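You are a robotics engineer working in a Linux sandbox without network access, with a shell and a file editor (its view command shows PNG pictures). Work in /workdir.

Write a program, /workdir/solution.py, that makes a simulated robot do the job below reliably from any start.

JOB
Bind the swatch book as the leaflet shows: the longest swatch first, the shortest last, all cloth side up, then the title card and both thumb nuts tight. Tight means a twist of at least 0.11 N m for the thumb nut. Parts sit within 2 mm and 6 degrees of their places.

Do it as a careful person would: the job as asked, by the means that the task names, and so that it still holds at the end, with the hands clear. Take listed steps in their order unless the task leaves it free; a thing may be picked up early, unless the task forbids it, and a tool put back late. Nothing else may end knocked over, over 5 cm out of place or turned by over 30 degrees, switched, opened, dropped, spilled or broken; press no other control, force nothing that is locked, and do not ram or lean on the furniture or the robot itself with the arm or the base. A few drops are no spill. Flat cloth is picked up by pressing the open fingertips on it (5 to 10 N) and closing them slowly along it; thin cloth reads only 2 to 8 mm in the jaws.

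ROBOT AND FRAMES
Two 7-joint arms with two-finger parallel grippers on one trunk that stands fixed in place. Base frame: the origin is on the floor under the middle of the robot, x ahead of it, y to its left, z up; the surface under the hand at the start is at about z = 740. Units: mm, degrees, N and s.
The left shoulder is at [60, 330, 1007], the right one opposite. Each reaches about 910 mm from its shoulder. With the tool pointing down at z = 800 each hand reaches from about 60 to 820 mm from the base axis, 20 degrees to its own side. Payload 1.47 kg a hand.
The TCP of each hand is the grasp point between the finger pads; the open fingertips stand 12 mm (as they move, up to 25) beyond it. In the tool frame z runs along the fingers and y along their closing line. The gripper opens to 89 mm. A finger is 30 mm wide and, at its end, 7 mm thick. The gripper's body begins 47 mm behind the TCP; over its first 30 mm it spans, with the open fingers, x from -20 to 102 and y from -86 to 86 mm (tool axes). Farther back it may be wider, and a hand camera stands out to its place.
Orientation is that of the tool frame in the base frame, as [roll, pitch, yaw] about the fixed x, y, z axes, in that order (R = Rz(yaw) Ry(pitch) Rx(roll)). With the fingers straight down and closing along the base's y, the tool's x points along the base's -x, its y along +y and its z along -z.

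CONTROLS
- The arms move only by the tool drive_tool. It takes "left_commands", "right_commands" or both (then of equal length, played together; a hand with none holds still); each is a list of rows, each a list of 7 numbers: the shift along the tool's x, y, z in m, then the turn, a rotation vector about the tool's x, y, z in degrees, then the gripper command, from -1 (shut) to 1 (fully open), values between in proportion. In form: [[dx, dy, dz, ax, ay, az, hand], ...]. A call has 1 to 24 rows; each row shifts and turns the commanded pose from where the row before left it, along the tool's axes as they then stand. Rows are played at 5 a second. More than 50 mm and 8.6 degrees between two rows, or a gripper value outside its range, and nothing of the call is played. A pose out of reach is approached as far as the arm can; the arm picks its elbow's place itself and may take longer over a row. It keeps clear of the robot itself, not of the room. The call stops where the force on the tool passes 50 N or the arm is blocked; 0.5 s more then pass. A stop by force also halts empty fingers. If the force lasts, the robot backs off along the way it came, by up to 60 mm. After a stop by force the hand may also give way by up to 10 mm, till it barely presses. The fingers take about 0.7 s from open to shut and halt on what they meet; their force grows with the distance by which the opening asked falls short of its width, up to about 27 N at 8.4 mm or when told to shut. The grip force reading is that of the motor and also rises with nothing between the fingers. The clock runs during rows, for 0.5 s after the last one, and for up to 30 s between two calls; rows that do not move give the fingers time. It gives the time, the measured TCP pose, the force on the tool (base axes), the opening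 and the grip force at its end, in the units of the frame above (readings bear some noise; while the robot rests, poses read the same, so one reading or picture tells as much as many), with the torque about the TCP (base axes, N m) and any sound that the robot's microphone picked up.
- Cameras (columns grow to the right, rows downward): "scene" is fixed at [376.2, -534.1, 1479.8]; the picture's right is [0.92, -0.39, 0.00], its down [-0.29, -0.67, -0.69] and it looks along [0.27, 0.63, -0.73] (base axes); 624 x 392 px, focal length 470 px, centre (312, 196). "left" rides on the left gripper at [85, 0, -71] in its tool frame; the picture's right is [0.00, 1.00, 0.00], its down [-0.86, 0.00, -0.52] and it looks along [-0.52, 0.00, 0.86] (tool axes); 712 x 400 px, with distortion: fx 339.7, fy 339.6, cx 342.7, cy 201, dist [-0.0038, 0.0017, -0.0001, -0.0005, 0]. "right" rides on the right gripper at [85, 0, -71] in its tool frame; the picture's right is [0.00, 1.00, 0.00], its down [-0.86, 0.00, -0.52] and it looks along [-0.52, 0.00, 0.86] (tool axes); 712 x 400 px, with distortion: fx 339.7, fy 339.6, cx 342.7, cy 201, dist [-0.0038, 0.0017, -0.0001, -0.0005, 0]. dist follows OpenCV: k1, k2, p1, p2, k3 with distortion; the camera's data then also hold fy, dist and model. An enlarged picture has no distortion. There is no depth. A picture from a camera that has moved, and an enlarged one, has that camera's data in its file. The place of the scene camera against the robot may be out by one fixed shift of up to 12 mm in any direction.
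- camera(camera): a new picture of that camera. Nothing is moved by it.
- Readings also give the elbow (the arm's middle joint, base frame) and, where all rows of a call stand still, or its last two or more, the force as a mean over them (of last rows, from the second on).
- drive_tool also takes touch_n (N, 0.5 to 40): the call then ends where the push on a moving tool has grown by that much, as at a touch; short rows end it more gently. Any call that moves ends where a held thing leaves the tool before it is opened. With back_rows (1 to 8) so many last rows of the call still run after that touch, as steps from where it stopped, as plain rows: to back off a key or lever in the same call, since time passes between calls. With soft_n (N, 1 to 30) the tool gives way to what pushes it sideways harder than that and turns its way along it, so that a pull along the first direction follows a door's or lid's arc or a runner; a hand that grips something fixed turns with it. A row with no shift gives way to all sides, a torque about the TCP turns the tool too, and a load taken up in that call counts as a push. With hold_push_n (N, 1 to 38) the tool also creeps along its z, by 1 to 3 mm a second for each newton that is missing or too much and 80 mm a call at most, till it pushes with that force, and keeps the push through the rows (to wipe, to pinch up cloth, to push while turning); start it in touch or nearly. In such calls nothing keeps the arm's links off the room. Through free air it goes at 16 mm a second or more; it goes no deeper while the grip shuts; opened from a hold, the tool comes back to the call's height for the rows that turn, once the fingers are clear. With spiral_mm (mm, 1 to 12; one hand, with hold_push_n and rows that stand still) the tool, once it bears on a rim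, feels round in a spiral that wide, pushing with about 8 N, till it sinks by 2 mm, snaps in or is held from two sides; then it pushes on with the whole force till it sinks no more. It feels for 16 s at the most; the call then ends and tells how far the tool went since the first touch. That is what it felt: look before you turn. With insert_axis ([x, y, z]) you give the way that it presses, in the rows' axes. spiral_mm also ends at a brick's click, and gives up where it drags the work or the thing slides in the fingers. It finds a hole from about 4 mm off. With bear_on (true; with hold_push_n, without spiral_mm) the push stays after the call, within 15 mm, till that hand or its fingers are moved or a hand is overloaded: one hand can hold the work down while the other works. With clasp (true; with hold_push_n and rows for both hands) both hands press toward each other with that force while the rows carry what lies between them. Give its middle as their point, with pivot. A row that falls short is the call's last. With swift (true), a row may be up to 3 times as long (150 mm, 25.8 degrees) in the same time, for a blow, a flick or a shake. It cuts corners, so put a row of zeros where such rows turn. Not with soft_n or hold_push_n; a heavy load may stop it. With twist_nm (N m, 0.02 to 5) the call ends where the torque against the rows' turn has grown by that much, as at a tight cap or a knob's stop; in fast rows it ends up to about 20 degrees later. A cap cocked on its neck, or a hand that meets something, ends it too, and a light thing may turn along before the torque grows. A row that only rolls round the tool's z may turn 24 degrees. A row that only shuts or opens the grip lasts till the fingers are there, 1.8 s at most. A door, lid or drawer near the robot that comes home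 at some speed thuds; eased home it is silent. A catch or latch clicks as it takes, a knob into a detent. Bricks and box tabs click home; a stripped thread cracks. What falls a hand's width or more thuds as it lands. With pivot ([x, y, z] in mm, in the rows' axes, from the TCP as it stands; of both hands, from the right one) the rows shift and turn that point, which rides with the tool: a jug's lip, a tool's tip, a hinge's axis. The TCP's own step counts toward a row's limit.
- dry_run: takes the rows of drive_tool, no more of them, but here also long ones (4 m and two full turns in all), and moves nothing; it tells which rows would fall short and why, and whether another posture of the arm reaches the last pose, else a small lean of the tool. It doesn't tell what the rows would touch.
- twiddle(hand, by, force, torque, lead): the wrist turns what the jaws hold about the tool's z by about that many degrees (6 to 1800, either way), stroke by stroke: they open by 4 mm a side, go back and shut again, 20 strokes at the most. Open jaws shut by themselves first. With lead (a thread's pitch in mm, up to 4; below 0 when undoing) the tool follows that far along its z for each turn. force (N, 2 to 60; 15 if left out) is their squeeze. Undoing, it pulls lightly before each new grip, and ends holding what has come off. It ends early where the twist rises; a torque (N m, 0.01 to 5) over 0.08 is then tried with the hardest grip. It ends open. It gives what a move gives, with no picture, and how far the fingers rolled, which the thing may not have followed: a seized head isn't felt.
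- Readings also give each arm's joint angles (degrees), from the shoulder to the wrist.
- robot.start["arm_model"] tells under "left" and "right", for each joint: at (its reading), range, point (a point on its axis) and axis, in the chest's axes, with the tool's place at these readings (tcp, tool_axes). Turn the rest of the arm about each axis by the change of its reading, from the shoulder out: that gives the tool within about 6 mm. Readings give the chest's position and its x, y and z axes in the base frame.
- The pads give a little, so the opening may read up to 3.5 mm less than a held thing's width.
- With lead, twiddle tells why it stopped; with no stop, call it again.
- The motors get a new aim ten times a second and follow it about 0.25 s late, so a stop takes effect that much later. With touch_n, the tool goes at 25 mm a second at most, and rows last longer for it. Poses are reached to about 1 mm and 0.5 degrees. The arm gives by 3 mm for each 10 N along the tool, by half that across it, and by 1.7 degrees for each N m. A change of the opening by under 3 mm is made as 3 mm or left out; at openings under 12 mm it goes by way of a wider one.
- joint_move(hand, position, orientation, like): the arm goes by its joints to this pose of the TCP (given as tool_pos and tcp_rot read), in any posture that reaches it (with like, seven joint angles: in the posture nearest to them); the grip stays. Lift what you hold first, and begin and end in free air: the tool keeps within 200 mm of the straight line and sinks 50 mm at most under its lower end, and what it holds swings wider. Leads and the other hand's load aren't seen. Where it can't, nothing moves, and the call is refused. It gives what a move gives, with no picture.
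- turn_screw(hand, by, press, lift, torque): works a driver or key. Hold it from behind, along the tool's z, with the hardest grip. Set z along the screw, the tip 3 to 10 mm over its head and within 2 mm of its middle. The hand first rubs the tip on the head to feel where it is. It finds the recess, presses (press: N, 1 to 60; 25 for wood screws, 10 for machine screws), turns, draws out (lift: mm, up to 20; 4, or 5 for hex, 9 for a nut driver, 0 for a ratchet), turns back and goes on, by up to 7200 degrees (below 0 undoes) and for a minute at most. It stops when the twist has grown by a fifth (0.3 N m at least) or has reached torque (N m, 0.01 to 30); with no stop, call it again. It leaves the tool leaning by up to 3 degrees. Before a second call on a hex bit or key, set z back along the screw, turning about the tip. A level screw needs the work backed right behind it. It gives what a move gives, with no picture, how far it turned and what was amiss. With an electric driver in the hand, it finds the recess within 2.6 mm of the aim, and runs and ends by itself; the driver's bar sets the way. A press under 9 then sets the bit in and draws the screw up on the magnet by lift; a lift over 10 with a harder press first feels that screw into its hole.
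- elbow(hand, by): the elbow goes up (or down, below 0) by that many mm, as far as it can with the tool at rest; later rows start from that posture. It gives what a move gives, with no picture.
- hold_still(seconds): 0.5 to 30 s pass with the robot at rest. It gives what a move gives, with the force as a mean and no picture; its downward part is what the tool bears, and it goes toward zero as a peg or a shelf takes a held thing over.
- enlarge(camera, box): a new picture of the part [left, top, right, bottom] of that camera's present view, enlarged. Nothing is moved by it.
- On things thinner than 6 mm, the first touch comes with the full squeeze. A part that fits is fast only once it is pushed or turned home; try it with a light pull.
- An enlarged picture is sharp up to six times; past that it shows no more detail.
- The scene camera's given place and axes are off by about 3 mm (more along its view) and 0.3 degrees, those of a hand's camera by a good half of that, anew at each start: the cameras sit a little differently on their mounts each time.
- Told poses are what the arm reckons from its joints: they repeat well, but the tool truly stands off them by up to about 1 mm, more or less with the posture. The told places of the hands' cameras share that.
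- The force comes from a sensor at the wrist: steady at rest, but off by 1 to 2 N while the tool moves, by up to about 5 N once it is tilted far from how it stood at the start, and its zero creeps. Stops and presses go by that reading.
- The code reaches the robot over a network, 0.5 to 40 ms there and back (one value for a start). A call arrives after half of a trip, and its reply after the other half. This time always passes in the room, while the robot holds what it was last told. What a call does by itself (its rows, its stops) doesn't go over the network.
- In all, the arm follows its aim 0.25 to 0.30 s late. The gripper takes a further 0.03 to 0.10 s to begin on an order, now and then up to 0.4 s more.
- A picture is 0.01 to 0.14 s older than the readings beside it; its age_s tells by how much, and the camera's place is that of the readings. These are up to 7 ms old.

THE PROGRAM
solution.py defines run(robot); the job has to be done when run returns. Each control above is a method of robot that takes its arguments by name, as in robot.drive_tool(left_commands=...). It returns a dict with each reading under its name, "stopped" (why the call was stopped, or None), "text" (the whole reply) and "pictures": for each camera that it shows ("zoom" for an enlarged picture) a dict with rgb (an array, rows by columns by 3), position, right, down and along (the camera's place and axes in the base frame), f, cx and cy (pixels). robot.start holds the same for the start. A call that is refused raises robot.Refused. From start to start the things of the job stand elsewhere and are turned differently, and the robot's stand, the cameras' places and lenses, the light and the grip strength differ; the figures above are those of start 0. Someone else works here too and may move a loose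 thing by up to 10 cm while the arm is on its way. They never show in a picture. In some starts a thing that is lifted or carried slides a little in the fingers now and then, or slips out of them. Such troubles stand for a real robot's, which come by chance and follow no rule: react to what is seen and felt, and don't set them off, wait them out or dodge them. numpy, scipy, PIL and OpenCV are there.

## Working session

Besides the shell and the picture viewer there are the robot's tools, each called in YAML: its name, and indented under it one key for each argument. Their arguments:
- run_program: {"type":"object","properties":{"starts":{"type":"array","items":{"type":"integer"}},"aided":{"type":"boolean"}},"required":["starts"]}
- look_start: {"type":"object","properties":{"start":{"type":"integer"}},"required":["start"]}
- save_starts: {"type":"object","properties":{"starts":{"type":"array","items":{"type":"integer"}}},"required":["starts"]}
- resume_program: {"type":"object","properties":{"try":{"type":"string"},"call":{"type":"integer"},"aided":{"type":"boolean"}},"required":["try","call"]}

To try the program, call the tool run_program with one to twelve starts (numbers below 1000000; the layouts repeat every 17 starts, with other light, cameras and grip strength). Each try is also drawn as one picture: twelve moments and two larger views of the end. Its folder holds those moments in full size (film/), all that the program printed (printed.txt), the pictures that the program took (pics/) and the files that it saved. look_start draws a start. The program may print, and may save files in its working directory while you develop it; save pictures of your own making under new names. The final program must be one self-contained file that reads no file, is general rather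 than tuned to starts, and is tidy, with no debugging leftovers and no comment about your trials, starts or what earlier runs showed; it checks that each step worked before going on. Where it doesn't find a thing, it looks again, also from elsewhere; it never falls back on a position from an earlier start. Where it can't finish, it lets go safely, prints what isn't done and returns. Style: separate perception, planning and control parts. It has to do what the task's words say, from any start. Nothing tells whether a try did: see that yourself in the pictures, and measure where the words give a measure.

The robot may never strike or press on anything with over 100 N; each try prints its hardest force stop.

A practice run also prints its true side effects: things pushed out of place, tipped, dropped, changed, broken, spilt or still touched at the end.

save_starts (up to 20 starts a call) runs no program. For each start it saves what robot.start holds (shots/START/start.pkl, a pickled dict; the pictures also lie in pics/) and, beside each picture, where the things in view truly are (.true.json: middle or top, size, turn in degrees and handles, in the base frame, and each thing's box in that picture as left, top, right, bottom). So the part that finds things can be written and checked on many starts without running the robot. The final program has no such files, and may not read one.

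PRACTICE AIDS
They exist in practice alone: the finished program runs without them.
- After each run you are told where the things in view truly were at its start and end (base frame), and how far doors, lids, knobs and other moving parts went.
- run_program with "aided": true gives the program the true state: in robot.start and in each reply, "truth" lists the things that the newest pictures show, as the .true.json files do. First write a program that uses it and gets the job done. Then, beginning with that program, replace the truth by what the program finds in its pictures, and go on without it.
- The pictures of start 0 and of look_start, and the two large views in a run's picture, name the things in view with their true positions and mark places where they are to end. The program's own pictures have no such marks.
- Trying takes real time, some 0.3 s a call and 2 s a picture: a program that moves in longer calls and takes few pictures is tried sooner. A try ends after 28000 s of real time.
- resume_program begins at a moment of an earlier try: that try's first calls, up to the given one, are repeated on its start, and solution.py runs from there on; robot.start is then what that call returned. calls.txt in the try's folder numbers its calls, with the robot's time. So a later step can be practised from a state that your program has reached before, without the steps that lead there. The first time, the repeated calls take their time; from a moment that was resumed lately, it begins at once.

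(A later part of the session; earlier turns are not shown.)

```bash
cd /workdir && cat src/e_scene.py src/f_plan.py
```

```text
# ======================================================================================
# Perception: what is known of the scene
# ======================================================================================

FAINT = 1e-9                 # the sharpness of a pose that any new sight replaces


class Scene:
    """The book, the leaflet and the loose parts as they were last seen."""

    def __init__(self):
        self.table = TABLE_ABOUT
        self.book = self.leaflet = None
        self.cards, self.nuts = [], []         # those that lie loose
        self.blocks = []
        self.bound = []                        # the cards on the posts, from the back up
        self.closed_posts = []                 # the places of the posts that carry a nut

    @property
    def swatches(self):
        return [card for card in self.cards if not card.is_title]

    @property
    def stack_top(self):
        """The height of the top card, or of the back, in the book's frame."""
        return CARD_THICKNESS * len(self.bound) - POST_HEIGHT

    def set_book(self, pose):
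        self.book = level_pose(pose[:3, 3], heading_of(pose[:3, 0]))

    def take_in_cards(self, view):
        z = self.table + BOARD_THICKNESS + BLOCK_SIZE[2] + CARD_THICKNESS
        title_loose = not any(card.is_title for card in self.bound)
        for seen in find_swatches(view, z) + find_title(view, z) if title_loose else ():
            if not self.behind_leaflet(view, seen.pose[:3, 3]):
                self.merge_card(seen)

    def merge_card(self, seen):
        """A card is known again by its place or, if it was moved, by its length."""
        def as_long(card):
            return card.length and seen.length and abs(card.length - seen.length) < 0.45 * LENGTH_STEP

        if self.bound and self.on_posts(seen.pose) and all(card.sharpness for card in self.cards):
            return
        here = [card for card in self.cards if card.is_title == seen.is_title and card.sharpness
                and distance(card.pose, seen.pose) < 9 and angle_between(card.pose[:3, 0], seen.pose[:3, 0]) < 8]
        alike = [card for card in self.cards + self.bound if card.is_title == seen.is_title and as_long(card)]
        if not here and not alike:
            self.cards.append(seen)
            return
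        known = (alike or here)[0]
        self.cards = [card for card in self.cards if card is known or card not in here or card.length]
        if known not in self.bound and (known not in here or seen.sharpness > known.sharpness):
            known.pose, known.sharpness = untilted(seen.pose, UP, 2.5), seen.sharpness
        known.length = known.length or seen.length

    def take_in_nuts(self, view):
        for seen in find_nuts(view, self.table + BOARD_THICKNESS + NUT_HEIGHT / 2, Relief(self, self.nuts, False)):
            spot = seen.pose[:3, 3]
            if self.behind_leaflet(view, spot) or self.on_closed_post(view, spot):
                continue
            known = [nut for nut in self.nuts if np.linalg.norm(nut.pose[:2, 3] - spot[:2]) < 2 * NUT_RADIUS - 3]
            if not known:
                self.nuts.append(seen)
            elif seen.sharpness > known[0].sharpness:
                known[0].pose, known[0].sharpness = seen.pose, seen.sharpness

    def lose(self, thing):
        """The thing isn't where it was; what lies around it may have shifted, too."""
        self.nuts = [nut for nut in self.nuts if nut is not thing]
        for other in self.cards + self.nuts:
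            other.sharpness = min(other.sharpness, FAINT)
        thing.sharpness = 0.0

    def note_blocks(self):
        """The blocks that the cards rest on stay behind when these are taken."""
        board = self.table + BOARD_THICKNESS
        for card in self.cards:
            card.home = level_pose((*card.pose[:2, 3], board + BLOCK_SIZE[2] + CARD_THICKNESS), heading_of(card.pose[:3, 0]))
            for x in (0, 2 * HEADER_END - card.length):
                self.blocks.append(card.home @ shift(x, 0, -CARD_THICKNESS))

    def ground(self, point):
        on_board = within(carry(inverse(self.book), point), BOARD, 1.0)
        return self.table + BOARD_THICKNESS * on_board

    def on_posts(self, pose, tolerance=9.0):
        holes = [(0, y, 0) for y in HOLE_PLACES]
        return np.abs(carry(inverse(self.book) @ pose, holes) - holes)[:, :2].max() < tolerance

    def behind_leaflet(self, view, point):
        eye, point = carry(inverse(self.leaflet), [view.eye, point])
        crossing = eye + (point - eye) * eye[2] / (eye[2] - point[2])
        return within(crossing, (0, -LEAFLET_WIDTH / 2, LEAFLET_LENGTH, LEAFLET_WIDTH / 2))

    def on_closed_post(self, view, point):
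        local = carry(inverse(self.book), view.at_height(point, self.book[2, 3]))
        return any(np.hypot(local[0], local[1] - y) < NUT_RADIUS + 2 for y in self.closed_posts)

    def solids(self, without, with_posts):
        """All that stands on the table, as (pose, box)."""
        board = -POST_HEIGHT - BACK_THICKNESS
        parts = [box_of(BOARD, board - BOARD_THICKNESS, board), box_of(BACK, board, -POST_HEIGHT)]
        parts += [box_of(rail, board, board + RAIL_HEIGHT) for rail in RAILS]
        if with_posts:
            parts += [box_of((-3, y - 3, 3, y + 3), board, 0) for y in HOLE_PLACES]
            parts += [Nut.box + (0, y, self.stack_top + NUT_HEIGHT / 2) for y in self.closed_posts]
        block = corners(np.multiply(BLOCK_SIZE, (-0.5, -0.5, -1)), np.multiply(BLOCK_SIZE, (0.5, 0.5, 0)))
        leaflet = box_of((-6, -LEAFLET_WIDTH / 2 - 6, LEAFLET_LENGTH + 6, LEAFLET_WIDTH / 2 + 6), 0, 6)
        loose = [thing for thing in self.cards + self.nuts if thing.sharpness and thing not in without]
        return ([(self.book, box) for box in parts] + [(pose, block) for pose in self.blocks]
                + [(thing.pose, thing.box) for thing in self.bound + loose] + [(self.leaflet, leaflet)])


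class Relief:
    """The heights of all that stands on the table, on a 1 mm grid."""
    LOW, SIZE = np.array([150, -850]), (1050, 1800)

    def __init__(self, scene, without=(), with_posts=True):
        slices = []
        for pose, box in scene.solids(without, with_posts):
            low, high = box.min(0), box.max(0)
            steps = (np.abs(pose[2, :2]) * (high - low)[:2]).astype(int) + 2
            xs, ys = (np.linspace(low[axis], high[axis], steps[axis]) for axis in range(2))
            slices += [carry(pose, box_of((x0, y0, x1, y1), low[2], high[2]))
                       for (x0, x1), (y0, y1) in product(pairwise(xs), pairwise(ys))]
        heights = np.full(self.SIZE, scene.table, np.float32)
        for points in sorted(slices, key=lambda points: points[:, 2].max()):
            outline = np.round(points[:, :2] - self.LOW)[:, ::-1].astype(np.int32)
            cv2.fillConvexPoly(heights, cv2.convexHull(outline), float(points[:, 2].max()))
        self.widened = {0: heights}

    def under(self, points, margin=0):
        """The greatest height within margin of each point."""
        if margin not in self.widened:
            disc = cv2.getStructuringElement(cv2.MORPH_ELLIPSE, (2 * margin + 1,) * 2)
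            self.widened[margin] = cv2.dilate(self.widened[0], disc)
        cells = np.clip(np.round(points[:, :2] - self.LOW).astype(int), 0, np.subtract(self.SIZE, 1))
        return self.widened[margin][cells[:, 0], cells[:, 1]]

    def room(self, points, margin):
        """How far the points could sink; below 0, how far they have to rise."""
        return (points[:, 2] - self.under(points, margin)).min()

    def resting(self, view, point, height):
        """The first place on the line of sight through a point that is that high over what lies under it."""
        ray = np.array([view.at_height(point, z) for z in point[2] + np.arange(45, -20, -0.5)])
        return ray[np.argmax(ray[:, 2] - height <= self.under(ray))]
# ======================================================================================
# Planning
# ======================================================================================

SHOULDERS = {"left": np.array([60.0, 330.0, 1007.0]), "right": np.array([60.0, -330.0, 1007.0])}
UPPER_ARM, FOREARM, FOREARM_BEND, WRIST_OFFSET, WRIST_TO_TCP = 297.7, 351.2, 12.75, 76.0, 247.0
LOOK_HEIGHT = 55.0           # a thing is looked at from this far over its grip
NEAREST_GROUND = 380.0       # nothing is put down nearer to the robot
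RIGHTING_LEAN = 62.0         # the hand's swing that lets a lying nut drop onto its end
ROUTE_STEP, TURN_STEP = 36.0, 8.0
FINGER_GAP = 1.5             # the least room under the fingers where they must not touch


def leaning(lean, heading=0.0):
    """The tool pointing down, its camera toward the heading, its fingers then swung that way by lean."""
    return turn(z=heading) @ turn(y=-lean) @ turn(x=180)


def on_corner(lean, width):
    """The tool's pose that has the fingers' lowest corner at the origin."""
    return leaning(lean) @ shift(FINGER_HALF_WIDTH, 0, -tip_reach(width))


def tool_heading(tool):
    """The way that the camera's side of the tool faces, read off the jaws' level closing line."""
    return heading_of(tool[:3, 1]) + 90


def bearing(hand, point):
    return heading_of(point - SHOULDERS[hand])


def wrist_roll(hand, tool):
    return (tool_heading(tool) - bearing(hand, tool[:3, 3]) + 180) % 360 - 180


def strain(hand, tool):
    """What a pose costs the arm: it grows near full stretch, a straight wrist and the end of its roll."""
    axis = tool[:3, 2]
    span = tool[:3, 3] - WRIST_TO_TCP * axis - SHOULDERS[hand]
    along, across = span @ axis, np.linalg.norm(np.cross(span, axis)) - WRIST_OFFSET
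    stretch = np.hypot(along, across)
    spare = UPPER_ARM + FOREARM - stretch
    if spare < 8 or stretch < 200:
        return np.inf
    droop = np.degrees(np.arccos((FOREARM ** 2 + stretch ** 2 - UPPER_ARM ** 2) / (2 * FOREARM * stretch)))
    bend = np.degrees(np.arctan2(across, along)) - droop - FOREARM_BEND
    roll = abs(wrist_roll(hand, tool))
    if bend < 10 or roll > 140:
        return np.inf
    return max(40 - spare, 0) / 10 + max(30 - bend, 0) / 7 + max(roll - 60, 0) / 40


@lru_cache(maxsize=None)
def gripper_points(opening):
    """Points all over the gripper, in the tool frame."""
    points = []
    for low, high in np.vstack([finger_boxes(opening), BODY_BOXES]):
        step = 3 if high[2] > 5 else 8
        grid = np.array(list(product(*(np.linspace(a, b, int((b - a) / step) + 2) for a, b in zip(low, high)))))
        points.append(grid[(np.isclose(grid, low) | np.isclose(grid, high)).any(1)])
    return np.vstack(points)


def box_points(box, step=4.0):
    """Points all over a box's underside and top."""
    low, high = box.min(0), box.max(0)
    xs, ys = (np.linspace(a, b, int((b - a) / step) + 2) for a, b in zip(low[:2], high[:2]))
    return np.array(list(product(xs, ys, (low[2], high[2]))))


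def room_for_jaws(relief, tool, width, opening, margin):
    """How far jaws that grip a width at this pose, and come or go with their tips as deep, could sink."""
    opened = tool @ shift(z=tip_reach(width) - tip_reach(opening))
    return min(relief.room(carry(pose, gripper_points(round(gap))), margin)
               for pose, gap in ((tool, width), (opened, opening)))


def withdrawn(tool, way):
    """The tool drawn that far up, square to the line on which its jaws close."""
    return shift(*way * unit(UP - tool[:3, 1] * tool[2, 1])) @ tool


@dataclass
class Grip:
    """One way to take a thing. Of the poses that a round thing may be said to have, pose is the one meant."""
    pose: np.ndarray
    hold: np.ndarray           # the tool's pose in the thing's frame, once the jaws are shut
    width: float
    depth: float               # how far the fingers reach down its side
    least_depth: float
    cost: float
    hand: str = None
    opening: float = None      # of the jaws on their way in
    goal: np.ndarray = None    # the thing's pose where it is to go

    @property
    def tool(self):
        return self.pose @ self.hold


def card_grips(card, depth, for_threading):
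    """Across the long edges, with the camera toward the holes. For threading, the camera has to see past them.
    A card with one edge on the ground is better taken askew, by jaws more level than it lies."""
    farthest = -card.rectangle[0] - 4
    best = min(farthest - 4, 45)
    roll = np.degrees(np.arcsin(card.pose[2, 1]))
    askews = {0} if for_threading else {0, np.clip(roll / 2, -12, 12), np.clip(roll, -20, 20)}
    behinds = np.arange(14, min(farthest, 62) + 1, 4) if for_threading else np.arange(14, farthest + 1, 8)
    for lean, behind, askew in product((0, 6, 12, 18, 24, 30, 36, 42), behinds, askews):
        edge = carry(turn(x=abs(askew)), (0, CARD_WIDTH / 2, 0))
        hold = shift(-behind) @ turn(x=-askew) @ shift(z=-depth - edge[2]) @ on_corner(lean, 2 * edge[1])
        yield Grip(card.pose, hold, 2 * edge[1], depth, 2.0 if for_threading else 0.5,
                   abs(lean - 10) / 12 + abs(behind - best) / 20)


def nut_grips(nut, for_turning):
    """Across the knurling. A nut that is to be turned has to lie on the tool's axis."""
    width, middle = 2 * NUT_RADIUS, nut.pose[:3, 3]
    if not nut.upright:
        for side in (0, 180):
            pose = level_pose(middle, heading_of(nut.pose[:3, 2]) + side) @ turn(y=90)
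            hold = turn(y=-90) @ shift(-5, 0, 1 - NUT_RADIUS) @ on_corner(0, width)
            yield Grip(pose, hold, width, 2 * NUT_RADIUS - 1, NUT_RADIUS + 3, 0)
        return
    styles = [(0, 15, 10)] if for_turning else [(0, 15, 11), (0, 7, 11), (0, 23, 11), (15, 6, 12), (25, 5, 12),
                                                (35, 5, 12), (42, 4, 12)]
    for (lean, behind, depth), heading in product(styles, range(0, 360, 10)):
        hold = shift(-behind, 0, NUT_HEIGHT / 2 - depth) @ on_corner(lean, width)
        least = depth - (1.5 if for_turning else 6 if lean == 0 else 4)
        yield Grip(level_pose(middle, heading), hold, width, depth, least, lean / 20 + (lean == 0 and behind != 15))


def choose_grip(grips, goals, relief, hand_at_work):
    """The cheapest grip with which one hand reaches the thing and one of its goals; None if there is none."""
    options, ends = [], {}
    for grip, hand in product(grips, HANDS):
        key = hand, grip.hold.tobytes()
        if key not in ends:
            ends[key] = min(((strain(hand, goal @ grip.hold) + cost, i) for i, (cost, goal) in enumerate(goals)),
                            default=(np.inf, None))
        cost = grip.cost + ends[key][0] + (hand != hand_at_work)
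        if np.isfinite(cost):
            cost += max(strain(hand, grip.tool), strain(hand, raised(grip.tool, LOOK_HEIGHT)))
            options.append(replace(grip, hand=hand, goal=goals[ends[key][1]][1], cost=cost))
    best = None
    for grip in sorted((grip for grip in options if np.isfinite(grip.cost)), key=lambda grip: grip.cost):
        if best and grip.cost >= best.cost:
            break
        for spare, margin, penalty in ((14, 4, 0.0), (10, 3, 1.0), (8, 2, 2.5), (6, 1, 5.0)):
            lost = max(-room_for_jaws(relief, grip.tool, grip.width, grip.width + spare, margin), 0)
            cost = grip.cost + penalty + lost
            if grip.depth - lost >= grip.least_depth and (not best or cost < best.cost):
                best = replace(grip, cost=cost, opening=grip.width + spare, depth=grip.depth - lost,
                               hold=inverse(grip.pose) @ withdrawn(grip.tool, lost))
            if not lost:
                break
    return best


def free_places(scene, relief, thing):
    """Level, empty places to put a thing down, from where one hand can take it on to the posts: (cost, pose)."""
    def cost_of(pose):
        onward = min(strain(hand, pose @ shift(-20, 0, 20) @ leaning(0)) + strain(hand, scene.book @ leaning(0))
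                     for hand in HANDS)
        return onward + distance(pose, thing.pose) / 150

    is_card = isinstance(thing, Card)
    outline = box_points(thing.box, 6) * (1, 1.3, 0) if is_card else np.vstack([ring(22), ring(10)])
    places = []
    for x, y, heading in product(range(-330, 71, 20), range(-400, 401, 25), (0, 90, -90) if is_card else (0,)):
        pose = scene.book @ level_pose((x, y, 0), heading)
        pose[2, 3] = scene.ground(pose[:3, 3])
        around = carry(pose, outline)
        if around[:, 0].min() > NEAREST_GROUND and relief.room(around, 10) > -1 \
                and relief.under(around).min() > pose[2, 3] - 1:
            places.append((cost_of(pose), pose))
    places = sorted((place for place in places if np.isfinite(place[0])), key=lambda place: place[0])[:60]
    if is_card:
        goals = [(cost + 3, raised(pose, CARD_THICKNESS)) for cost, pose in places]
        if relief.room(carry(thing.home, outline), 3) > -1 + CARD_THICKNESS and np.isfinite(cost_of(thing.home)):
            goals.append((cost_of(thing.home), thing.home))
        return goals
    if thing.upright:
        return [(cost, pose @ shift(z=NUT_HEIGHT / 2) @ turn(z=heading))
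                for (cost, pose), heading in product(places, (-45, 0, 45))]
    return [(cost, pose @ shift(z=10) @ turn(z=heading) @ turn(y=90 - RIGHTING_LEAN))
            for (cost, pose), heading in product(places, (-90, -60, 60, 90))]


def viewpoint(spot, height, hand_at_work, relief=None, hands=HANDS):
    """The hand and tool pose from which to look at a spot, with the camera that far over it."""
    options = []
    for hand, lean, share in product(hands, (0, 10, 20, 30, 40, 50), (0, 0.5, 1)):
        posture = leaning(lean, share * bearing(hand, spot))
        sight = posture[:3, :3] @ unit(np.array([-0.44, 0.0, 0.9]))
        tool = shift(*spot + sight * height / sight[2]) @ posture @ shift(*-CAMERA_PLACE)
        if not relief or relief.room(carry(tool, gripper_points(round(OPEN))), 12) > 15:
            options.append((strain(hand, tool) + abs(lean - 22) / 15 + share + 1.5 * (hand != hand_at_work), hand, tool))
    cost, hand, tool = min(options, key=lambda option: option[0], default=(np.inf, None, None))
    return (hand, tool) if np.isfinite(cost) else None


def steps(start, end, stride):
    """Poses from start to end, that far apart at most and no more than one row's turn."""
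    rotation, way = rotation_vector(inverse(start) @ end), end[:3, 3] - start[:3, 3]
    count = int(np.ceil(max(np.linalg.norm(way) / stride, np.linalg.norm(rotation) / TURN_STEP) - 1e-3))
    return [shift(*share * way) @ start @ turn(*share * rotation) for share in np.arange(1, count + 1) / max(count, 1)]


def route(hand, start, end, relief, load, clearance, lowest):
    """Waypoints that keep the load, given as points in the tool frame, that clear over the relief and not
    under the height lowest. They draw back toward the robot where that spares a climb."""
    def drawn_back(way):
        limit = max(start[0, 3], end[0, 3]) - way
        turns = [start, *(shift(x=min(limit - pose[0, 3], 0)) @ pose for pose in (start, end)), end]
        rolls = [wrist_roll(hand, pose) for pose in turns[1:3]]
        if abs(rolls[0] - rolls[1]) > 120:
            middle = (turns[1][:3, 3] + turns[2][:3, 3]) / 2
            turns.insert(2, shift(*middle) @ leaning(0, bearing(hand, middle) + np.mean(rolls)))
        poses = [start]
        for a, b in pairwise(turns):
            poses += steps(a, raised(b, a[2, 3] - b[2, 3]), ROUTE_STEP)
        least = []
        for pose in poses:
            points = carry(pose, load)
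            room = min(points[:, 2].min() - lowest, relief.room(points, 8) - clearance if relief else np.inf)
            least.append(pose[2, 3] - room)
        least = ndimage.maximum_filter1d(least, 3, mode="nearest")
        heights = np.minimum(np.maximum.accumulate(least), np.maximum.accumulate(least[::-1])[::-1])
        if np.isfinite(lowest):
            heights = np.maximum(heights, np.linspace(start[2, 3], end[2, 3], len(poses)))
        return [raised(pose, height - pose[2, 3]) for pose, height in zip(poses, heights)] + [end]

    def cost(poses):
        base = min(start[2, 3], end[2, 3])
        return sum(distance(a, b) * (1 + (b[2, 3] - base) / 25) for a, b in pairwise([start] + poses))

    return min((drawn_back(way) for way in (0, 30, 60, 90, 140, 200)), key=cost)
```

```bash
cd /workdir && cat src/g_control.py src/h_job.py
```

```text
# ======================================================================================
# Control
# ======================================================================================

class Mishap(Exception):
    """A step didn't work; it may be tried again."""


class Arm:
    """One arm with its gripper and camera."""
    ROWS_PER_CALL, ROLL_PER_ROW = 24, 22.0

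    def __init__(self, robot, hand):
        self.robot, self.hand = robot, hand
        self.readings = robot.start
        self.opening = OPEN            # the one last asked for
        self.camera_places = []
        picture = robot.start["pictures"][hand]
        self.camera_axes = np.array([picture["right"], picture["down"], picture["along"]]) @ self.tool[:3, :3]
        self.lens, self.picture_size = picture, np.array(np.shape(picture["rgb"])[1::-1])

    def reading(self, name):
        return self.readings[f"{self.hand}_{name}"]

    @property
    def tool(self):
        pose = shift(*self.reading("tool_pos"))
        pose[:3, :3] = Rotation.from_euler("xyz", self.reading("tcp_rot"), degrees=True).as_matrix()
        return pose

    @property
    def width(self):
        return self.reading("width")

    def row(self, step=np.eye(4)):
        return [*map(float, step[:3, 3] / 1000), *map(float, rotation_vector(step)), 2 * self.opening / OPEN - 1]

    def play(self, rows, **options):
        """Plays the rows and tells whether they were stopped."""
        for first in range(0, len(rows), self.ROWS_PER_CALL):
            commands = {f"{self.hand}_commands": rows[first:first + self.ROWS_PER_CALL]}
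            self.readings = self.robot.drive_tool(**commands, **options)
            if self.readings["stopped"]:
                return True
        return False

    def rows_through(self, waypoints, stride):
        poses = [self.tool]
        for end in waypoints:
            poses += steps(poses[-1], end, stride)
        return [self.row(inverse(a) @ b) for a, b in pairwise(poses)]

    def move(self, *waypoints, stride=45.0):
        """Through free air. A long way may end a little off, which a second move makes good."""
        for way in (waypoints, waypoints[-1:]):
            if self.play(self.rows_through(way, stride) + [self.row()]):
                raise Mishap(f"the {self.hand} hand was stopped: {self.readings['stopped']}")
            if distance(self.tool, waypoints[-1]) < 4:
                return
        raise Mishap(f"the {self.hand} hand fell short of its aim")

    def feel(self, end, force, stride=2.5):
        """Slowly toward end; tells whether it was stopped on the way."""
        return self.play(self.rows_through([end], stride) + [self.row()], touch_n=force)

    def settle(self, end, point, tolerance):
        """Moves to end until a point that rides with the tool stands within tolerance of its place there."""
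        for _ in range(5):
            miss = carry(self.tool, point) - carry(end, point)
            if np.linalg.norm(miss * (1, 1, 0.4)) < tolerance and abs(rotation_vector(self.tool @ inverse(end))[2]) < 0.4:
                break
            self.move(end, stride=20)

    def set_jaws(self, opening):
        self.opening = opening
        self.play([self.row()] * 2)

    def unwind(self):
        """Rolls the wrist to the middle of its range, which brings the camera to the far side."""
        model = self.robot.start["arm_model"][self.hand]
        angle = -self.reading("joint angles")[6] * np.sign(np.dot(model["axis"][6], model["tool_axes"][2]))
        count = int(abs(angle) / self.ROLL_PER_ROW) + 1
        self.play([self.row(turn(z=angle / count))] * count)

    @property
    def camera_place(self):
        return np.median(self.camera_places, axis=0) if self.camera_places else CAMERA_PLACE

    def look(self):
        """A whole picture. The first ones also show, by the fingers, where the camera sits."""
        picture = self.robot.camera(camera=self.hand)["pictures"][self.hand]
        if len(self.camera_places) < 5 and self.width > OPEN - 1:
            place = locate_camera(picture, self.tool, self.width)
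            self.camera_places += [] if place is None else [place]
        return View(picture, self.tool, self.camera_place, self.width)

    def look_closely(self, points):
        """An enlarged picture that holds the points."""
        local = (carry(inverse(self.tool), points) - self.camera_place) @ self.camera_axes.T
        pixels = local[:, :2] / local[:, 2:] * self.lens["f"] + (self.lens["cx"], self.lens["cy"])
        size = self.picture_size * np.clip((np.ptp(pixels, axis=0) / self.picture_size).max(), 1 / 6, 1)
        low = np.clip((pixels.min(0) + pixels.max(0) - size) / 2, 0, self.picture_size - size)
        reply = self.robot.enlarge(camera=self.hand, box=[int(edge) for edge in (*low, *(low + size))])
        return View(reply["pictures"]["zoom"], self.tool, self.camera_place, self.width)
# ======================================================================================
# The job
# ======================================================================================

PARKING = {"left": (330, 500, 1000), "right": (330, -500, 1000)}
TABLE_SPOTS = ((620, 190), (620, -50), (620, 430), (470, 190), (470, -200))     # in the base frame
BOARD_SPOTS = ((-50, 0), (-50, 290), (80, 120), (80, -220), (-50, -290))        # in the book's frame
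FURTHER_SPOTS = ((-130, -190), (-50, -520), (-250, -450), (-250, -150), (-250, 150), (-130, 190), (-50, 520),
                 (-250, 450), (80, 400), (80, -450))
SURVEY_HEIGHT, TRAVEL_HEIGHT = 310.0, 75.0     # of the camera and of the empty hand over the table
CLEARANCE = 14.0
TOUCH = 6.0
TIGHT = 0.15
TRIES = 8


class Unfinished(Exception):
    """The job can't be brought to its end."""


class Workplace:
    """Both arms and what they have seen. One arm works at a time; the other waits aside."""

    def __init__(self, robot):
        self.scene = Scene()
        self.arms = {hand: Arm(robot, hand) for hand in HANDS}
        self.arm = None
        self.held = self.grip = None

    # ---- getting about

    def prepare(self):
        for self.arm in reversed(self.arms.values()):
            self.arm.unwind()
            self.park()

    def park(self):
        self.travel(self.arm.hand, shift(*PARKING[self.arm.hand]) @ leaning(0))

    def relief(self, *without):
        return Relief(self.scene, (self.held, *without)) if self.scene.leaflet is not None else None

    def travel(self, hand, tool):
        """An empty hand opens wide and travels high; a loaded one stays low, so that a fall is short."""
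        if hand != self.arm.hand:
            self.park()
            self.arm = self.arms[hand]
        if self.held:
            load = np.vstack([gripper_points(round(self.grip.width)),
                              carry(inverse(self.grip.hold), box_points(self.held.box))])
            lowest = -np.inf
        else:
            self.arm.opening, load, lowest = OPEN, gripper_points(round(OPEN)), self.scene.table + TRAVEL_HEIGHT
        self.arm.move(*route(hand, self.arm.tool, tool, self.relief(), load, CLEARANCE, lowest))

    # ---- looking

    def views(self, spots, height=SURVEY_HEIGHT):
        """Pictures from over those of the spots that a hand can look at."""
        for spot in spots:
            place = viewpoint(np.array([*spot[:2], self.scene.table]), height, self.arm.hand, self.relief())
            if place:
                self.travel(*place)
                yield self.arm.look()

    def around_book(self, spots):
        return [carry(self.scene.book, (*spot, 0)) for spot in spots]

    def sight_posts(self, view, search, places=HOLE_PLACES, height_known=True):
        """Takes the book's pose anew from its posts; tells whether they showed."""
        loose = (3, 3, 0.01 if height_known else 3, 0.01, 0.01, 2 if len(places) > 1 else 0.01)
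        pose = locate(view, lambda *at: post_edges(*at, places), self.scene.book, search, loose, 0.5)
        if pose is not None:
            self.scene.set_book(pose)
        return pose is not None

    def find_the_book(self):
        scene = self.scene
        for view in self.views(TABLE_SPOTS):
            pose = find_book(view, scene.table)
            if pose is None:
                continue
            scene.set_book(pose)
            tool = scene.book @ shift(-30, 0, 50) @ leaning(10)
            self.travel(min(HANDS, key=lambda hand: strain(hand, tool) + (hand != self.arm.hand)), tool)
            view = self.arm.look_closely(carry(scene.book, box_of((-20, -38, 20, 38), -10, 0)))
            if self.sight_posts(view, 9, height_known=False):
                scene.table = scene.book[2, 3] - POST_HEIGHT - BACK_THICKNESS - BOARD_THICKNESS
                return
        raise Unfinished("the book's back and its posts were not found")

    def survey(self):
        scene = self.scene
        self.find_the_book()
        views = list(self.views(self.around_book(BOARD_SPOTS)))
        scene.leaflet = find_leaflet(views, scene.book, scene.table)
        for view in views:
            scene.take_in_cards(view)
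        for view in views:
            scene.take_in_nuts(view)
        self.search(lambda: len(scene.swatches) == SWATCHES and len(scene.cards) == SWATCHES + 1, "every card",
                    self.around_book(FURTHER_SPOTS + BOARD_SPOTS))
        scene.note_blocks()

    def take_in(self, view):
        self.scene.take_in_cards(view)
        self.scene.take_in_nuts(view)

    def measure_swatches(self):
        """Looks from straight above at each swatch whose tail hasn't shown yet."""
        for card in [card for card in self.scene.cards if not card.length]:
            spots = [carry(card.pose, (x, y, 0)) for x, y in ((-60, 0), (-30, 70), (-90, -70))]
            for view in self.views(spots, 0.85 * SURVEY_HEIGHT) if card in self.scene.cards and not card.length else ():
                self.take_in(view)
                if card.length or card not in self.scene.cards:
                    break
            if not card.length:
                self.scene.cards = [other for other in self.scene.cards if other is not card]

    def search(self, found, what, spots):
        """Looks at one spot after another until found() holds."""
        views = self.views(spots)
        while True:
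            self.measure_swatches()
            if found():
                return
            view = next(views, None)
            if view is None:
                raise Unfinished(f"{what} could not be found")
            self.take_in(view)

    def spots_from(self, point):
        """Where to seek a thing that was last at a point: there, around it, then everywhere."""
        everywhere = self.around_book(BOARD_SPOTS + FURTHER_SPOTS)
        return [point, *(point + ring(110, count=4)), *sorted(everywhere, key=lambda p: np.linalg.norm(p - point))]

    def confirm(self, thing, view):
        """Takes the pose of a thing anew from close by, and notes what lies around it."""
        if isinstance(thing, Card):
            pose = locate(view, thing.edges, thing.pose, 9, (4, 4, 5, 6, 6, 4), 0.65)
        else:
            pose = locate_nut(view, thing.pose[:3, 3], 9)
        if pose is None:
            self.scene.lose(thing)
            raise Mishap(f"{thing.name} is no longer where it was")
        thing.pose, thing.sharpness = untilted(pose, UP, 1.5), np.inf
        self.take_in(view)

    # ---- taking and putting down

    def approach(self, thing, plan):
        """Brings a hand over a thing. plan() gives a grip or None; it is asked again after each look."""
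        grip = plan()
        for _ in range(3):
            if grip:
                self.travel(grip.hand, raised(grip.tool, LOOK_HEIGHT))
                view = self.arm.look()
            else:
                view = next(self.views([thing.pose[:3, 3]], 0.6 * SURVEY_HEIGHT), None)
            if view:
                self.confirm(thing, view)
            looked_from, grip = grip, plan()
            if not grip or (looked_from and grip.hand == looked_from.hand):
                break
        return grip

    def pick_up(self, thing, grip):
        """Feels down beside the thing, to the ground if the grip reaches that far, and shuts the jaws."""
        if grip.hand != self.arm.hand or np.linalg.norm(rotation_vector(inverse(grip.tool) @ self.arm.tool)) > 20:
            self.travel(grip.hand, raised(grip.tool, LOOK_HEIGHT))
        arm = self.arm
        arm.opening = grip.opening
        above = withdrawn(grip.tool, grip.depth + 3)
        arm.move(raised(above, max(arm.tool[2, 3] - above[2, 3] - 10, 0)), above)
        arm.settle(above, np.zeros(3), 1.2)
        ground = self.relief(thing).room(carry(grip.tool, gripper_points(round(grip.opening))), 0)
        stretch = tip_reach(grip.width) - tip_reach(grip.opening)
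        arm.feel(withdrawn(grip.tool, -ground - 2) if ground < stretch + 0.7 else grip.tool, TOUCH)
        if arm.tool[2, 3] - grip.tool[2, 3] + stretch > grip.depth - grip.least_depth + 1.5:
            self.scene.lose(thing)
            raise Mishap(f"the fingers met something beside {thing.name}")
        arm.set_jaws(0)
        hold = inverse(grip.pose) @ raised(grip.tool, arm.tool[2, 3] - grip.tool[2, 3])
        self.held, self.grip = thing, replace(grip, hold=hold)
        if not self.still_held():
            raise Mishap(f"the jaws missed {thing.name}")

    def still_held(self):
        return abs(self.arm.width - self.grip.width) < 4

    def held_pose(self):
        return self.arm.tool @ inverse(self.grip.hold)

    def let_go(self):
        """Opens the jaws a little and draws the hand straight up."""
        self.held.pose, self.held = self.held_pose(), None
        self.arm.set_jaws(self.grip.opening)
        self.arm.move(raised(self.arm.tool, 40))

    def lowest_tool(self, pose):
        """The tool's pose that brings the held thing to a pose, or as near over it as the fingers fit."""
        tool = pose @ self.grip.hold
        room = room_for_jaws(self.relief(), tool, self.grip.width, self.grip.opening, 2)
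        return raised(tool, max(FINGER_GAP - room, 0))

    def put_down(self, pose):
        thing, tool = self.held, self.lowest_tool(pose)
        self.travel(self.arm.hand, raised(tool, 10))
        self.arm.feel(raised(tool, -1), TOUCH / 2)
        self.let_go()
        thing.pose, thing.sharpness = pose if isinstance(thing, Card) else level_pose(pose[:3, 3]), FAINT

    def recover(self):
        """After a mishap: what the hand still holds goes back to where it was taken."""
        if self.held and self.still_held():
            self.put_down(self.grip.pose)
        elif self.held:
            self.scene.lose(self.held)
            self.held.pose, self.held = self.held_pose(), None
            self.arm.move(raised(self.arm.tool, 30))


class Binder(Workplace):
    """The steps of the job."""

    def persist(self, step, *arguments):
        for _ in range(TRIES):
            try:
                self.recover()
                return step(*arguments)
            except Mishap as mishap:
                print(f"Trying again: {mishap}.")
                last = mishap
        raise Unfinished(str(last))

    def fetch(self, thing, grips, goal):
        """Takes a thing with a grip that reaches the goal. Where no hand can, it is first set down elsewhere."""
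        def plan():
            relief, hand = self.relief(thing), self.arm.hand
            return (choose_grip(grips(True), [(0, goal)], relief, hand)
                    or choose_grip(grips(False), free_places(self.scene, relief, thing), relief, hand))

        for _ in range(3):
            grip = self.approach(thing, plan)
            if not grip:
                raise Mishap(f"there is no room to take {thing.name}")
            self.pick_up(thing, grip)
            if grip.goal is goal:
                return
            self.put_down(grip.goal)
        raise Mishap(f"no hand brings {thing.name} to the posts")

    # ---- cards

    def bind(self, card):
        scene = self.scene
        self.search(lambda: card.sharpness, card.name, self.spots_from(carry(card.pose, (-40, 0, 0))))
        if scene.on_posts(card.pose, 5):
            self.travel(*viewpoint(scene.book[:3, 3], 120, self.arm.hand, self.relief()))
        else:
            depth = min(9.0, -scene.stack_top - 4)
            self.fetch(card, lambda final: card_grips(card, depth, final), scene.book @ shift(-15))
            if not any(self.thread(card) for _ in range(3)):
                raise Mishap(f"{card.name} would not go onto the posts")
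            self.let_go()
        seat = scene.book @ shift(z=scene.stack_top + CARD_THICKNESS)
        pose = self.sight_card(card, seat, 5)
        if pose is None or not scene.on_posts(pose, 2) or abs(pose[2, 3] - seat[2, 3]) > 2:
            scene.lose(card)
            raise Mishap(f"{card.name} doesn't lie on the stack")
        card.pose = level_pose((*pose[:2, 3], seat[2, 3]), heading_of(pose[:3, 0]))
        scene.cards.remove(card)
        scene.bound.append(card)

    def sight_card(self, card, guess, search):
        view = self.arm.look_closely(carry(guess, box_of((-35, -38, 20, 38), 0, 0)))
        return locate(view, card.edges, guess, search, (3, 3, 3, 2, 4, 2), 0.5)

    def thread(self, card):
        """Lowers the held card over both posts; tells whether they came through its holes."""
        scene, arm, grip = self.scene, self.arm, self.grip
        self.travel(arm.hand, scene.book @ shift(-28, 0, 12) @ grip.hold)
        view = arm.look_closely(carry(scene.book, box_of((-70, -36, 10, 36), -6, 12)))
        pose = locate(view, card.edges, self.held_pose(), 8, (3, 1, 5, 3, 5, 1), 0.5)
        if pose is None or not self.still_held():
            raise Mishap(f"{card.name} doesn't show in the jaws")
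        if not self.sight_posts(view, 5):
            raise Mishap("the posts don't show")
        grip.hold = inverse(untilted(pose, self.held_pose()[:3, 2], 1.5)) @ arm.tool
        over_tips = scene.book @ shift(z=CARD_THICKNESS + 4) @ grip.hold
        arm.move(raised(over_tips, 5))
        arm.settle(over_tips, inverse(grip.hold)[:3, 3], 0.6)
        arm.feel(self.lowest_tool(scene.book @ shift(z=scene.stack_top + CARD_THICKNESS)), 2 * TOUCH)
        if not self.still_held():
            raise Mishap(f"{card.name} slipped out of the jaws")
        pose = self.sight_card(card, self.held_pose(), 5)
        return pose is not None and scene.on_posts(pose, 2.5) and pose[2, 3] < scene.book[2, 3] + 0.5

    # ---- nuts

    def close(self, y):
        scene = self.scene
        post = carry(scene.book, (0, y, 0))
        self.search(lambda: scene.nuts, Nut.name, self.spots_from(post))
        nut = min(scene.nuts, key=lambda nut: np.linalg.norm(nut.pose[:3, 3] - post))
        self.fetch(nut, lambda final: nut_grips(nut, final) if nut.upright or not final else (),
                   scene.book @ shift(0, y, NUT_HEIGHT / 2))
        self.set_on_post(nut, y)

    def set_on_post(self, nut, y):
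        scene, arm, grip = self.scene, self.arm, self.grip
        self.travel(arm.hand, scene.book @ shift(-24, y, NUT_HEIGHT / 2 + 6) @ grip.hold)
        view = arm.look_closely(carry(scene.book, box_of((-34, y - 14, 6, y + 14), -6, 20)))
        pose = locate(view, Nut.edges, self.held_pose(), 4, (2, 0.3, 0.7, 0.5, 3, 0.1), 0.3)
        if pose is None or not self.still_held():
            raise Mishap(f"{nut.name} doesn't show in the jaws")
        if not self.sight_posts(view, 4, (y,)):
            raise Mishap("the post doesn't show")
        grip.hold = inverse(pose) @ arm.tool
        on_tip = scene.book @ shift(0, y, NUT_HEIGHT / 2) @ grip.hold
        arm.settle(raised(on_tip, 4), inverse(grip.hold)[:3, 3], 0.6)
        raise Unfinished("so far")

    def work(self):
        self.prepare()
        self.survey()
        for card in sorted(self.scene.cards, key=lambda card: -card.length):
            self.persist(self.bind, card)
        for y in HOLE_PLACES:
            self.persist(self.close, y)
        self.park()


def run(robot):
    binder = Binder(robot)
    try:
        binder.work()
    except (Unfinished, Mishap, robot.Refused) as trouble:
        print(f"Not done: {trouble}.")
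```

```bash
cd /workdir && cat dev/footer.py dev/build.py dev/lib.py dev/lg.sh dev/t_plan.py dev/t_nut.py dev/x_grip.py; ls runs
```

```text
# ---------------- development logging ----------------
import pickle as _pk, time as _tm, traceback as _tb, functools as _ft
np.set_printoptions(precision=2, suppress=True, linewidth=250)
import builtins as _bi
_TXT = []
def print(*a):
    line = ' '.join(map(str, a)); _TXT.append(line)
    if line.startswith(('CRASH', 'END', 'Trying', 'Not done', 'The book', '!')): _bi.print(line[:1500])
_LOG = []; _S = {'n': 0, 'truth': {}, 'b': None}
def _fmt(v):
    if isinstance(v, np.ndarray) and v.shape == (4, 4):
        return '<%s|%s>' % (' '.join('%.2f' % a for a in v[:3, 3]), ' '.join('%.1f' % a for a in Rotation.from_matrix(v[:3, :3]).as_euler('xyz', degrees=True)))
    if isinstance(v, Card): return 'Card(%s %s)' % (None if v.length is None else round(float(v.length)), _fmt(v.pose) if v.pose is not None else None)
    if isinstance(v, Nut): return 'Nut(%s)' % _fmt(v.pose)
    if isinstance(v, Grip): return 'Grip(%s tool%s d%.1f o%.0f c%.1f goal%s)' % (v.hand, _fmt(v.tool), v.depth, v.opening, v.cost, _fmt(v.goal))
    if isinstance(v, Fit): return 'Fit(%s %.2f)' % (_fmt(v.pose), v.support)
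    if isinstance(v, (float, np.floating)): return '%.2f' % v
    if isinstance(v, (bool, np.bool_, int, str, type(None))): return str(v)
    if isinstance(v, (list, tuple)) and len(v) < 13: return '[' + ', '.join(_fmt(a) for a in v) + ']'
    return '.'
class _Robot:
    def __init__(s, r): s._r = r; s.start = r.start; s.Refused = r.Refused
    def __getattr__(s, name):
        f = getattr(s._r, name)
        def call(**kw):
            r = f(**kw); _S['n'] += 1
            h = kw.get('hand') or kw.get('camera') or ('left' if 'left_commands' in kw else 'right')
            for t in r.get('truth') or []: _S['truth'][t['name']] = t
            opts = {k: v for k, v in kw.items() if not k.endswith('commands')}
            extra = [l for l in r['text'].split('\n') if l.strip() and not l.startswith(('left_', 'right_', 'chest', 'time_s', 'left joints', 'right joints', 'truth', 'stopped', 'picture'))] if name not in ('camera', 'enlarge') else ''
            if name in ('camera', 'enlarge'): print('   #%d' % _S['n'], name, kw)
            else: print('   #%d %s %s %s t%s' % (_S['n'], name, h, opts or len(kw.get(h + '_commands', [])), r.get('time_s')), r.get(h + '_tool_pos'), r.get(h + '_tcp_rot'), 'F', r.get(h + '_force'), 'w', r.get(h + '_width'), 'q6', (r.get(h + '_joint angles') or [0] * 7)[5:], (r.get('stopped') or ''), extra or '')
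            if name in ('camera', 'enlarge'):
                p = dict(list(r['pictures'].values())[0]); p['jpg'] = cv2.imencode('.png', np.asarray(p.pop('rgb')))[1]
                b = _S['b']
                _LOG.append((_S['n'], h, p, {k: v for k, v in b.arms[h].readings.items() if k not in ('pictures', 'text', 'arm_model')}, b.arms[h].camera_place, r.get('truth')))
            return r
        return call
def _trace(owner, name, show_args=True):
    f = owner[name] if isinstance(owner, dict) else getattr(owner, name)
    @_ft.wraps(f)
    def g(*a, **k):
        t = _tm.process_time()
        if not isinstance(owner, dict): print('>', name, ' '.join(_fmt(x) for x in a[1:]))
        r = f(*a, **k)
        if r is not None or isinstance(owner, dict): print('  =', name, ' '.join(x for x in map(_fmt, a) if x != '.') if isinstance(owner, dict) and show_args else '', '->', _fmt(r), '(%.1fs)' % (_tm.process_time() - t))
        return r
    if isinstance(owner, dict): owner[name] = g
    else: setattr(owner, name, g)
for _n in ('locate', 'locate_nut', 'choose_grip', 'find_book', 'find_leaflet', 'find_swatches', 'find_title', 'find_nuts'): _trace(globals(), _n)
for _c in (Workplace, Binder):
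    for _n in ('survey', 'confirm', 'pick_up', 'let_go', 'put_down', 'recover', 'bind', 'thread', 'close', 'set_on_post', 'tighten', 'search'):
        if _n in vars(_c): _trace(_c, _n)
_fit = fit_edges
def fit_edges(*a, **k):
    r = _fit(*a, **k); _S['support'] = r.support; return r
_locate = locate
def locate(*a, **k):
    r = _locate(*a, **k); print('    support %.2f' % _S['support']); return r
_init = Workplace.__init__
def _i(s, *a): _init(s, *a); _S['b'] = s
Workplace.__init__ = _i
_survey = Workplace.survey
def _sv(s):
    _survey(s)
    print('SCENE table %.2f' % s.scene.table, _fmt(s.scene.book), _fmt(s.scene.leaflet))
    for t in s.scene.cards + s.scene.nuts: print('SCENE', _fmt(t))
Workplace.survey = _sv
_run = run
def run(robot):
    try: _run(_Robot(robot))
    except Exception: print('CRASH', _tb.format_exc())
    _pk.dump(_LOG, open('log.pkl', 'wb'))
    open('log.txt', 'w').write('\n'.join(_TXT) + '\n')
    print('END', _S['n'], 'calls')
import sys; sys.path.insert(0,'/workdir/dev')
from lib import source
src=source()
if 'final' not in sys.argv: src+=open('/workdir/dev/footer.py').read()
for a in sys.argv[1:]:
    if a.endswith('.py'): src+='\n'+open(a).read()
compile(src,'solution.py','exec')
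open('/workdir/solution.py','w').write(src); print(len(src.split('\n')),'lines')
import glob, pickle, sys, json
import numpy as np, cv2
def source(parts=None):
    return ''.join(open(f).read().rstrip('\n')+'\n\n\n' for f in sorted(glob.glob('/workdir/src/*.py')) if parts is None or f.split('/')[-1][0] in parts).rstrip('\n')+'\n'
def load(ns,parts=None):
    src=source(parts); open('/tmp/sol.py','w').write(src)
    exec(compile(src,'/tmp/sol.py','exec'),ns)
def toolpose(r,h):
    from scipy.spatial.transform import Rotation as R
    T=np.eye(4); T[:3,:3]=R.from_euler('xyz',r[h+'_tcp_rot'],degrees=True).as_matrix(); T[:3,3]=r[h+'_tool_pos']; return T
def sheet(ims,out='/workdir/pics/m.png',cols=2,size=(712,400)):
    ims=[cv2.resize(np.ascontiguousarray(np.clip(i,0,255).astype(np.uint8)),size,interpolation=cv2.INTER_AREA) for i in ims]
    while len(ims)%cols: ims.append(ims[0]*0)
    cv2.imwrite(out,np.vstack([np.hstack(ims[i:i+cols]) for i in range(0,len(ims),cols)])[:,:,::-1])
def dots(im,px,col=(255,0,0),r=1):
    for p in np.reshape(px,(-1,2)):
        if np.all(np.abs(p)<5000): cv2.circle(im,(int(p[0]*8),int(p[1]*8)),int(r*8),col,-1,cv2.LINE_AA,3)
np.set_printoptions(precision=2,suppress=True,linewidth=200)
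def runlog(folder):
    out={}
    for e in pickle.load(open(f'/workdir/runs/{folder}/log.pkl','rb')):
        n,h,p,r,place=e[:5]; p=dict(p); p['rgb']=cv2.imdecode(p.pop('jpg'),1)
        out[n]=dict(hand=h,picture=p,readings=r,place=place,truth=e[5] if len(e)>5 else None,tool=e[6] if len(e)>6 else toolpose(r,h),width=r[h+'_width'])
    return out
def overlay(view,edges_poses,k=1,crop=None):
    im=np.ascontiguousarray(np.clip(view.image[...,:3]*1.3,0,255).astype(np.uint8))
    im=cv2.resize(im,None,fx=k,fy=k,interpolation=cv2.INTER_CUBIC)
    cols=[(255,0,0),(0,255,0),(0,255,255),(255,0,255)]
    for i,(edges,pose) in enumerate(edges_poses):
        for e in edges: dots(im,(view.project(e.points@pose[:3,:3].T+pose[:3,3])+0.5)*k-0.5,cols[i%4],1)
    return im
#!/bin/bash
# usage: lg.sh folder from to
awk -v a="$2" -v b="$3" '{ if (match($0,/^   #[0-9]+/)) n=substr($0,5,RLENGTH-4)+0; if (n>=a && n<=b) print }' /workdir/runs/$1/log.txt | grep -v -e '^ *$' -e '= find_swatches' -e '= find_title' -e '= find_nuts' | sed -e 's/stopped in row/STOP row/' -e 's/; the commanded pose.*//' -e 's/drive_tool //' -e 's/ q6 \[[^]]*\]//' | cut -c1-${4:-210}
import sys,time; sys.path.insert(0,'/workdir/dev')
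from lib import *; load(globals(),'abcdef')
def truth_scene(k):
    T={}
    for c in ('scene','left','right'):
        for t in json.load(open(f'/workdir/shots/{k}/pics/000_{c}.true.json'))['things']: T[(t['name'],tuple(t['centre']))]=t
    T=list(T.values()); sc=Scene(); bd=[t for t in T if t['name'].endswith('board')][0]['centre']
    sc.book=level_pose((bd[0]+55,bd[1],790.5)); sc.leaflet=level_pose((bd[0]+55+118,bd[1]-20,740))@turn(y=-63)
    for t in T:
        if t['name'].endswith(('swatch','card')):
            L=t['size'][1]; sc.cards.append(Card(level_pose((*t['centre'][:2],760),t['yaw']+90)@shift(L/2-14),L,L==52,1))
        if t['name']=='thumb nut':
            sc.nuts.append(Nut(level_pose(t["centre"])@(turn(y=90) if t["tilt"]>45 else np.eye(4)),1))
    sc.note_blocks(); return sc
def desc(g): return '--' if g is None else '%s%.0f/d%.1f/o%.0f/c%.1f'%(g.hand[0],angle_between(g.tool[:3,2],-UP),g.depth,g.opening-g.width,g.cost)
if __name__=='__main__':
  for k in range(17):
    sc=truth_scene(k); hand='left'; out=[]
    for card in sorted(sc.cards,key=lambda c:-c.length):
        r=Relief(sc,(card,)); g=choose_grip(card_grips(card,min(9,-sc.stack_top-4),True),[(0,sc.book@shift(-12))],r,hand)
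        out.append('%d:%s'%(card.length,desc(g)))
        if g: hand=g.hand
        sc.cards.remove(card); card.pose=sc.book@shift(z=sc.stack_top+3); sc.bound.append(card)
    print(k,sc.book[:2,3],' '.join(out)); out=[]
    for nut in list(sc.nuts):
        r=Relief(sc,(nut,)); g=choose_grip(nut_grips(nut,True),[(0,sc.book@shift(0,18,7))],r,hand) if nut.upright else None
        s='%s %s'%(nut.pose[:2,3],desc(g))
        if not g:
            g=choose_grip(nut_grips(nut,False),free_places(sc,r,nut),r,hand); s+=' relay %s %s'%(desc(g),g and g.goal[:3,3])
        out.append(s); sc.nuts.remove(nut)
    print('     nuts',' | '.join(out))
import sys,time; sys.path.insert(0,'/workdir/dev')
from lib import *; from t_plan import *
def all_views():
    for f,k in (('011_start0',0),('012_start0',0)):
        for n,e in runlog(f).items():
            if e['picture']['f']<400: yield f'{f}#{n}',k,View(e['picture'],e['tool'],e['place'],e['width'])
    for k in (1,2,7,11):
        log=pickle.load(open(f'/workdir/runs/008_start{k}/log.pkl','rb'))
        for i,(tag,p,r,t) in enumerate(log):
            if tag.startswith('survey'): h=tag.split()[1]; yield f'008_{k}#{i}',k,View(p,toolpose(r,h),CAMERA_PLACE,88.8)
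if __name__=='__main__':
  rows=[]; ims=[]
  for name,k,v in all_views():
    sc=truth_scene(k); found=set()
    for nut in find_nuts(v,756):
        spot=nut.pose[:3,3]; spot=v.at_height(spot,sc.ground(spot)+7)
        d=[np.linalg.norm(n.pose[:2,3]-spot[:2]) for n in sc.nuts]; true=min(d)<10
        filt=sc.behind_leaflet(v,spot) or sc.other_brass(v,spot)
        g=shift(*spot); st=slide_to_edges(v,Nut.edges(v,g),g,6); f=fit_edges(v,Nut.edges,st,(3,3,1,1,1,1))
        f2=fit_edges(v,lambda *a:Nut.edges(*a)[:1],st,(3,3,1,1,1,1)); sc2=edge_scores(v,Nut.edges(v,f.pose)[:1],[f.pose],1.5)[0]/48
        err=min(np.linalg.norm(n.pose[:2,3]-f.pose[:2,3]) for n in sc.nuts)
        rows.append((true,filt,f.support,f2.support,sc2,name,spot,min(d),err,angle_between(v.eye-spot,UP),v.scale(spot)))
  for t in (True,False):
    print('TRUE' if t else 'FALSE')
    R=sorted([r for r in rows if r[0]==t and (t or not r[1])],key=lambda r:r[3]*(1 if t else -1))
    print(len(R))
    for r in R[:14]: print('filt' if r[1] else '    ','%.2f %.2f %.2f'%r[2:5],*r[5:7],'d%.1f e%.1f ang%.0f sc%.1f'%r[7:])
def _truth_scene(s, robot):
    T = robot.start['truth']; sc = s.scene; bd = [t for t in T if t['name'].endswith('board')][0]['centre']
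    sc.book = level_pose((bd[0] + 55, bd[1], 790.5)); sc.leaflet = level_pose((bd[0] + 55 + 118, bd[1] - 20, 740)) @ turn(y=-63)
    s.named = {}
    for t in T:
        if t['name'].endswith(('swatch', 'card')):
            L = t['size'][1]; c = Card(level_pose((*t['centre'][:2], 760), t['yaw'] + 90) @ shift(L / 2 - 14), L, L == 52, 1); sc.cards.append(c); s.named[t['name']] = c
        if t['name'] == 'thumb nut': sc.nuts.append(Nut(level_pose(t['centre']) @ (turn(y=90) if t['tilt'] > 45 else np.eye(4))))
    sc.note_blocks()
def _work(s):
    robot = s.arms['left'].robot
    s.prepare(); _truth_scene(s, robot); s.take_in = lambda v: None
    name = 'green swatch'; card = s.named[name]
    def report(tag):
        v = s.arm.look(); t = _S['truth'][name]; exp = s.held_pose()
        f = _fit(v, card.edges, slide_to_edges(v, card.edges(), exp, 6, (-3, 0, 3)), (3, 1, 3, 1, 4, 1)); d = inverse(exp) @ f.pose
        print('!', tag, 'w', s.arm.width, 'ff', s.arm.reading('finger_force'), 'fit', _fmt(d), '%.2f' % f.support, 'true tilt', t['tilt'], np.subtract(t['foot_top_z'], exp[2, 3]).round())
    for lean, behind, depth in ((12, 46, 7), (0, 46, 7), (12, 46, 10), (0, 46, 10), (12, 88, 7), (0, 77, 7), (25, 42, 7), (12, 46, 7)):
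        try:
            hold = shift(-behind - 15 * (lean == 0), 0, -depth) @ on_corner(lean, CARD_WIDTH)
            s.pick_up(card, lambda: Grip(card.pose, hold, CARD_WIDTH, depth, 2, 0, 'left', 72.0, card.pose))
            print('! ---', lean, behind, depth)
            t0 = raised(s.arm.tool, 25); s.arm.move(t0, stride=10); report('lifted')
            s.arm.move(shift(y=80) @ t0, t0, shift(y=80) @ t0, t0); report('moved ')
            robot.hold_still(seconds=4); report('waited')
            s.arm.feel(raised(t0, -26), 5); s.let_go(); card.pose = s.grip.pose
        except Mishap as m:
            print('!', str(m)[:90]); break
Binder.work = _work
002_start1
003_start0
004_start0
005_start0
006_start0
007_start0
008_start1
008_start11
008_start2
008_start7
009_start0
010_start0
011_start0
012_start0
013_start0
013_start3
014_start0
014_start3
```

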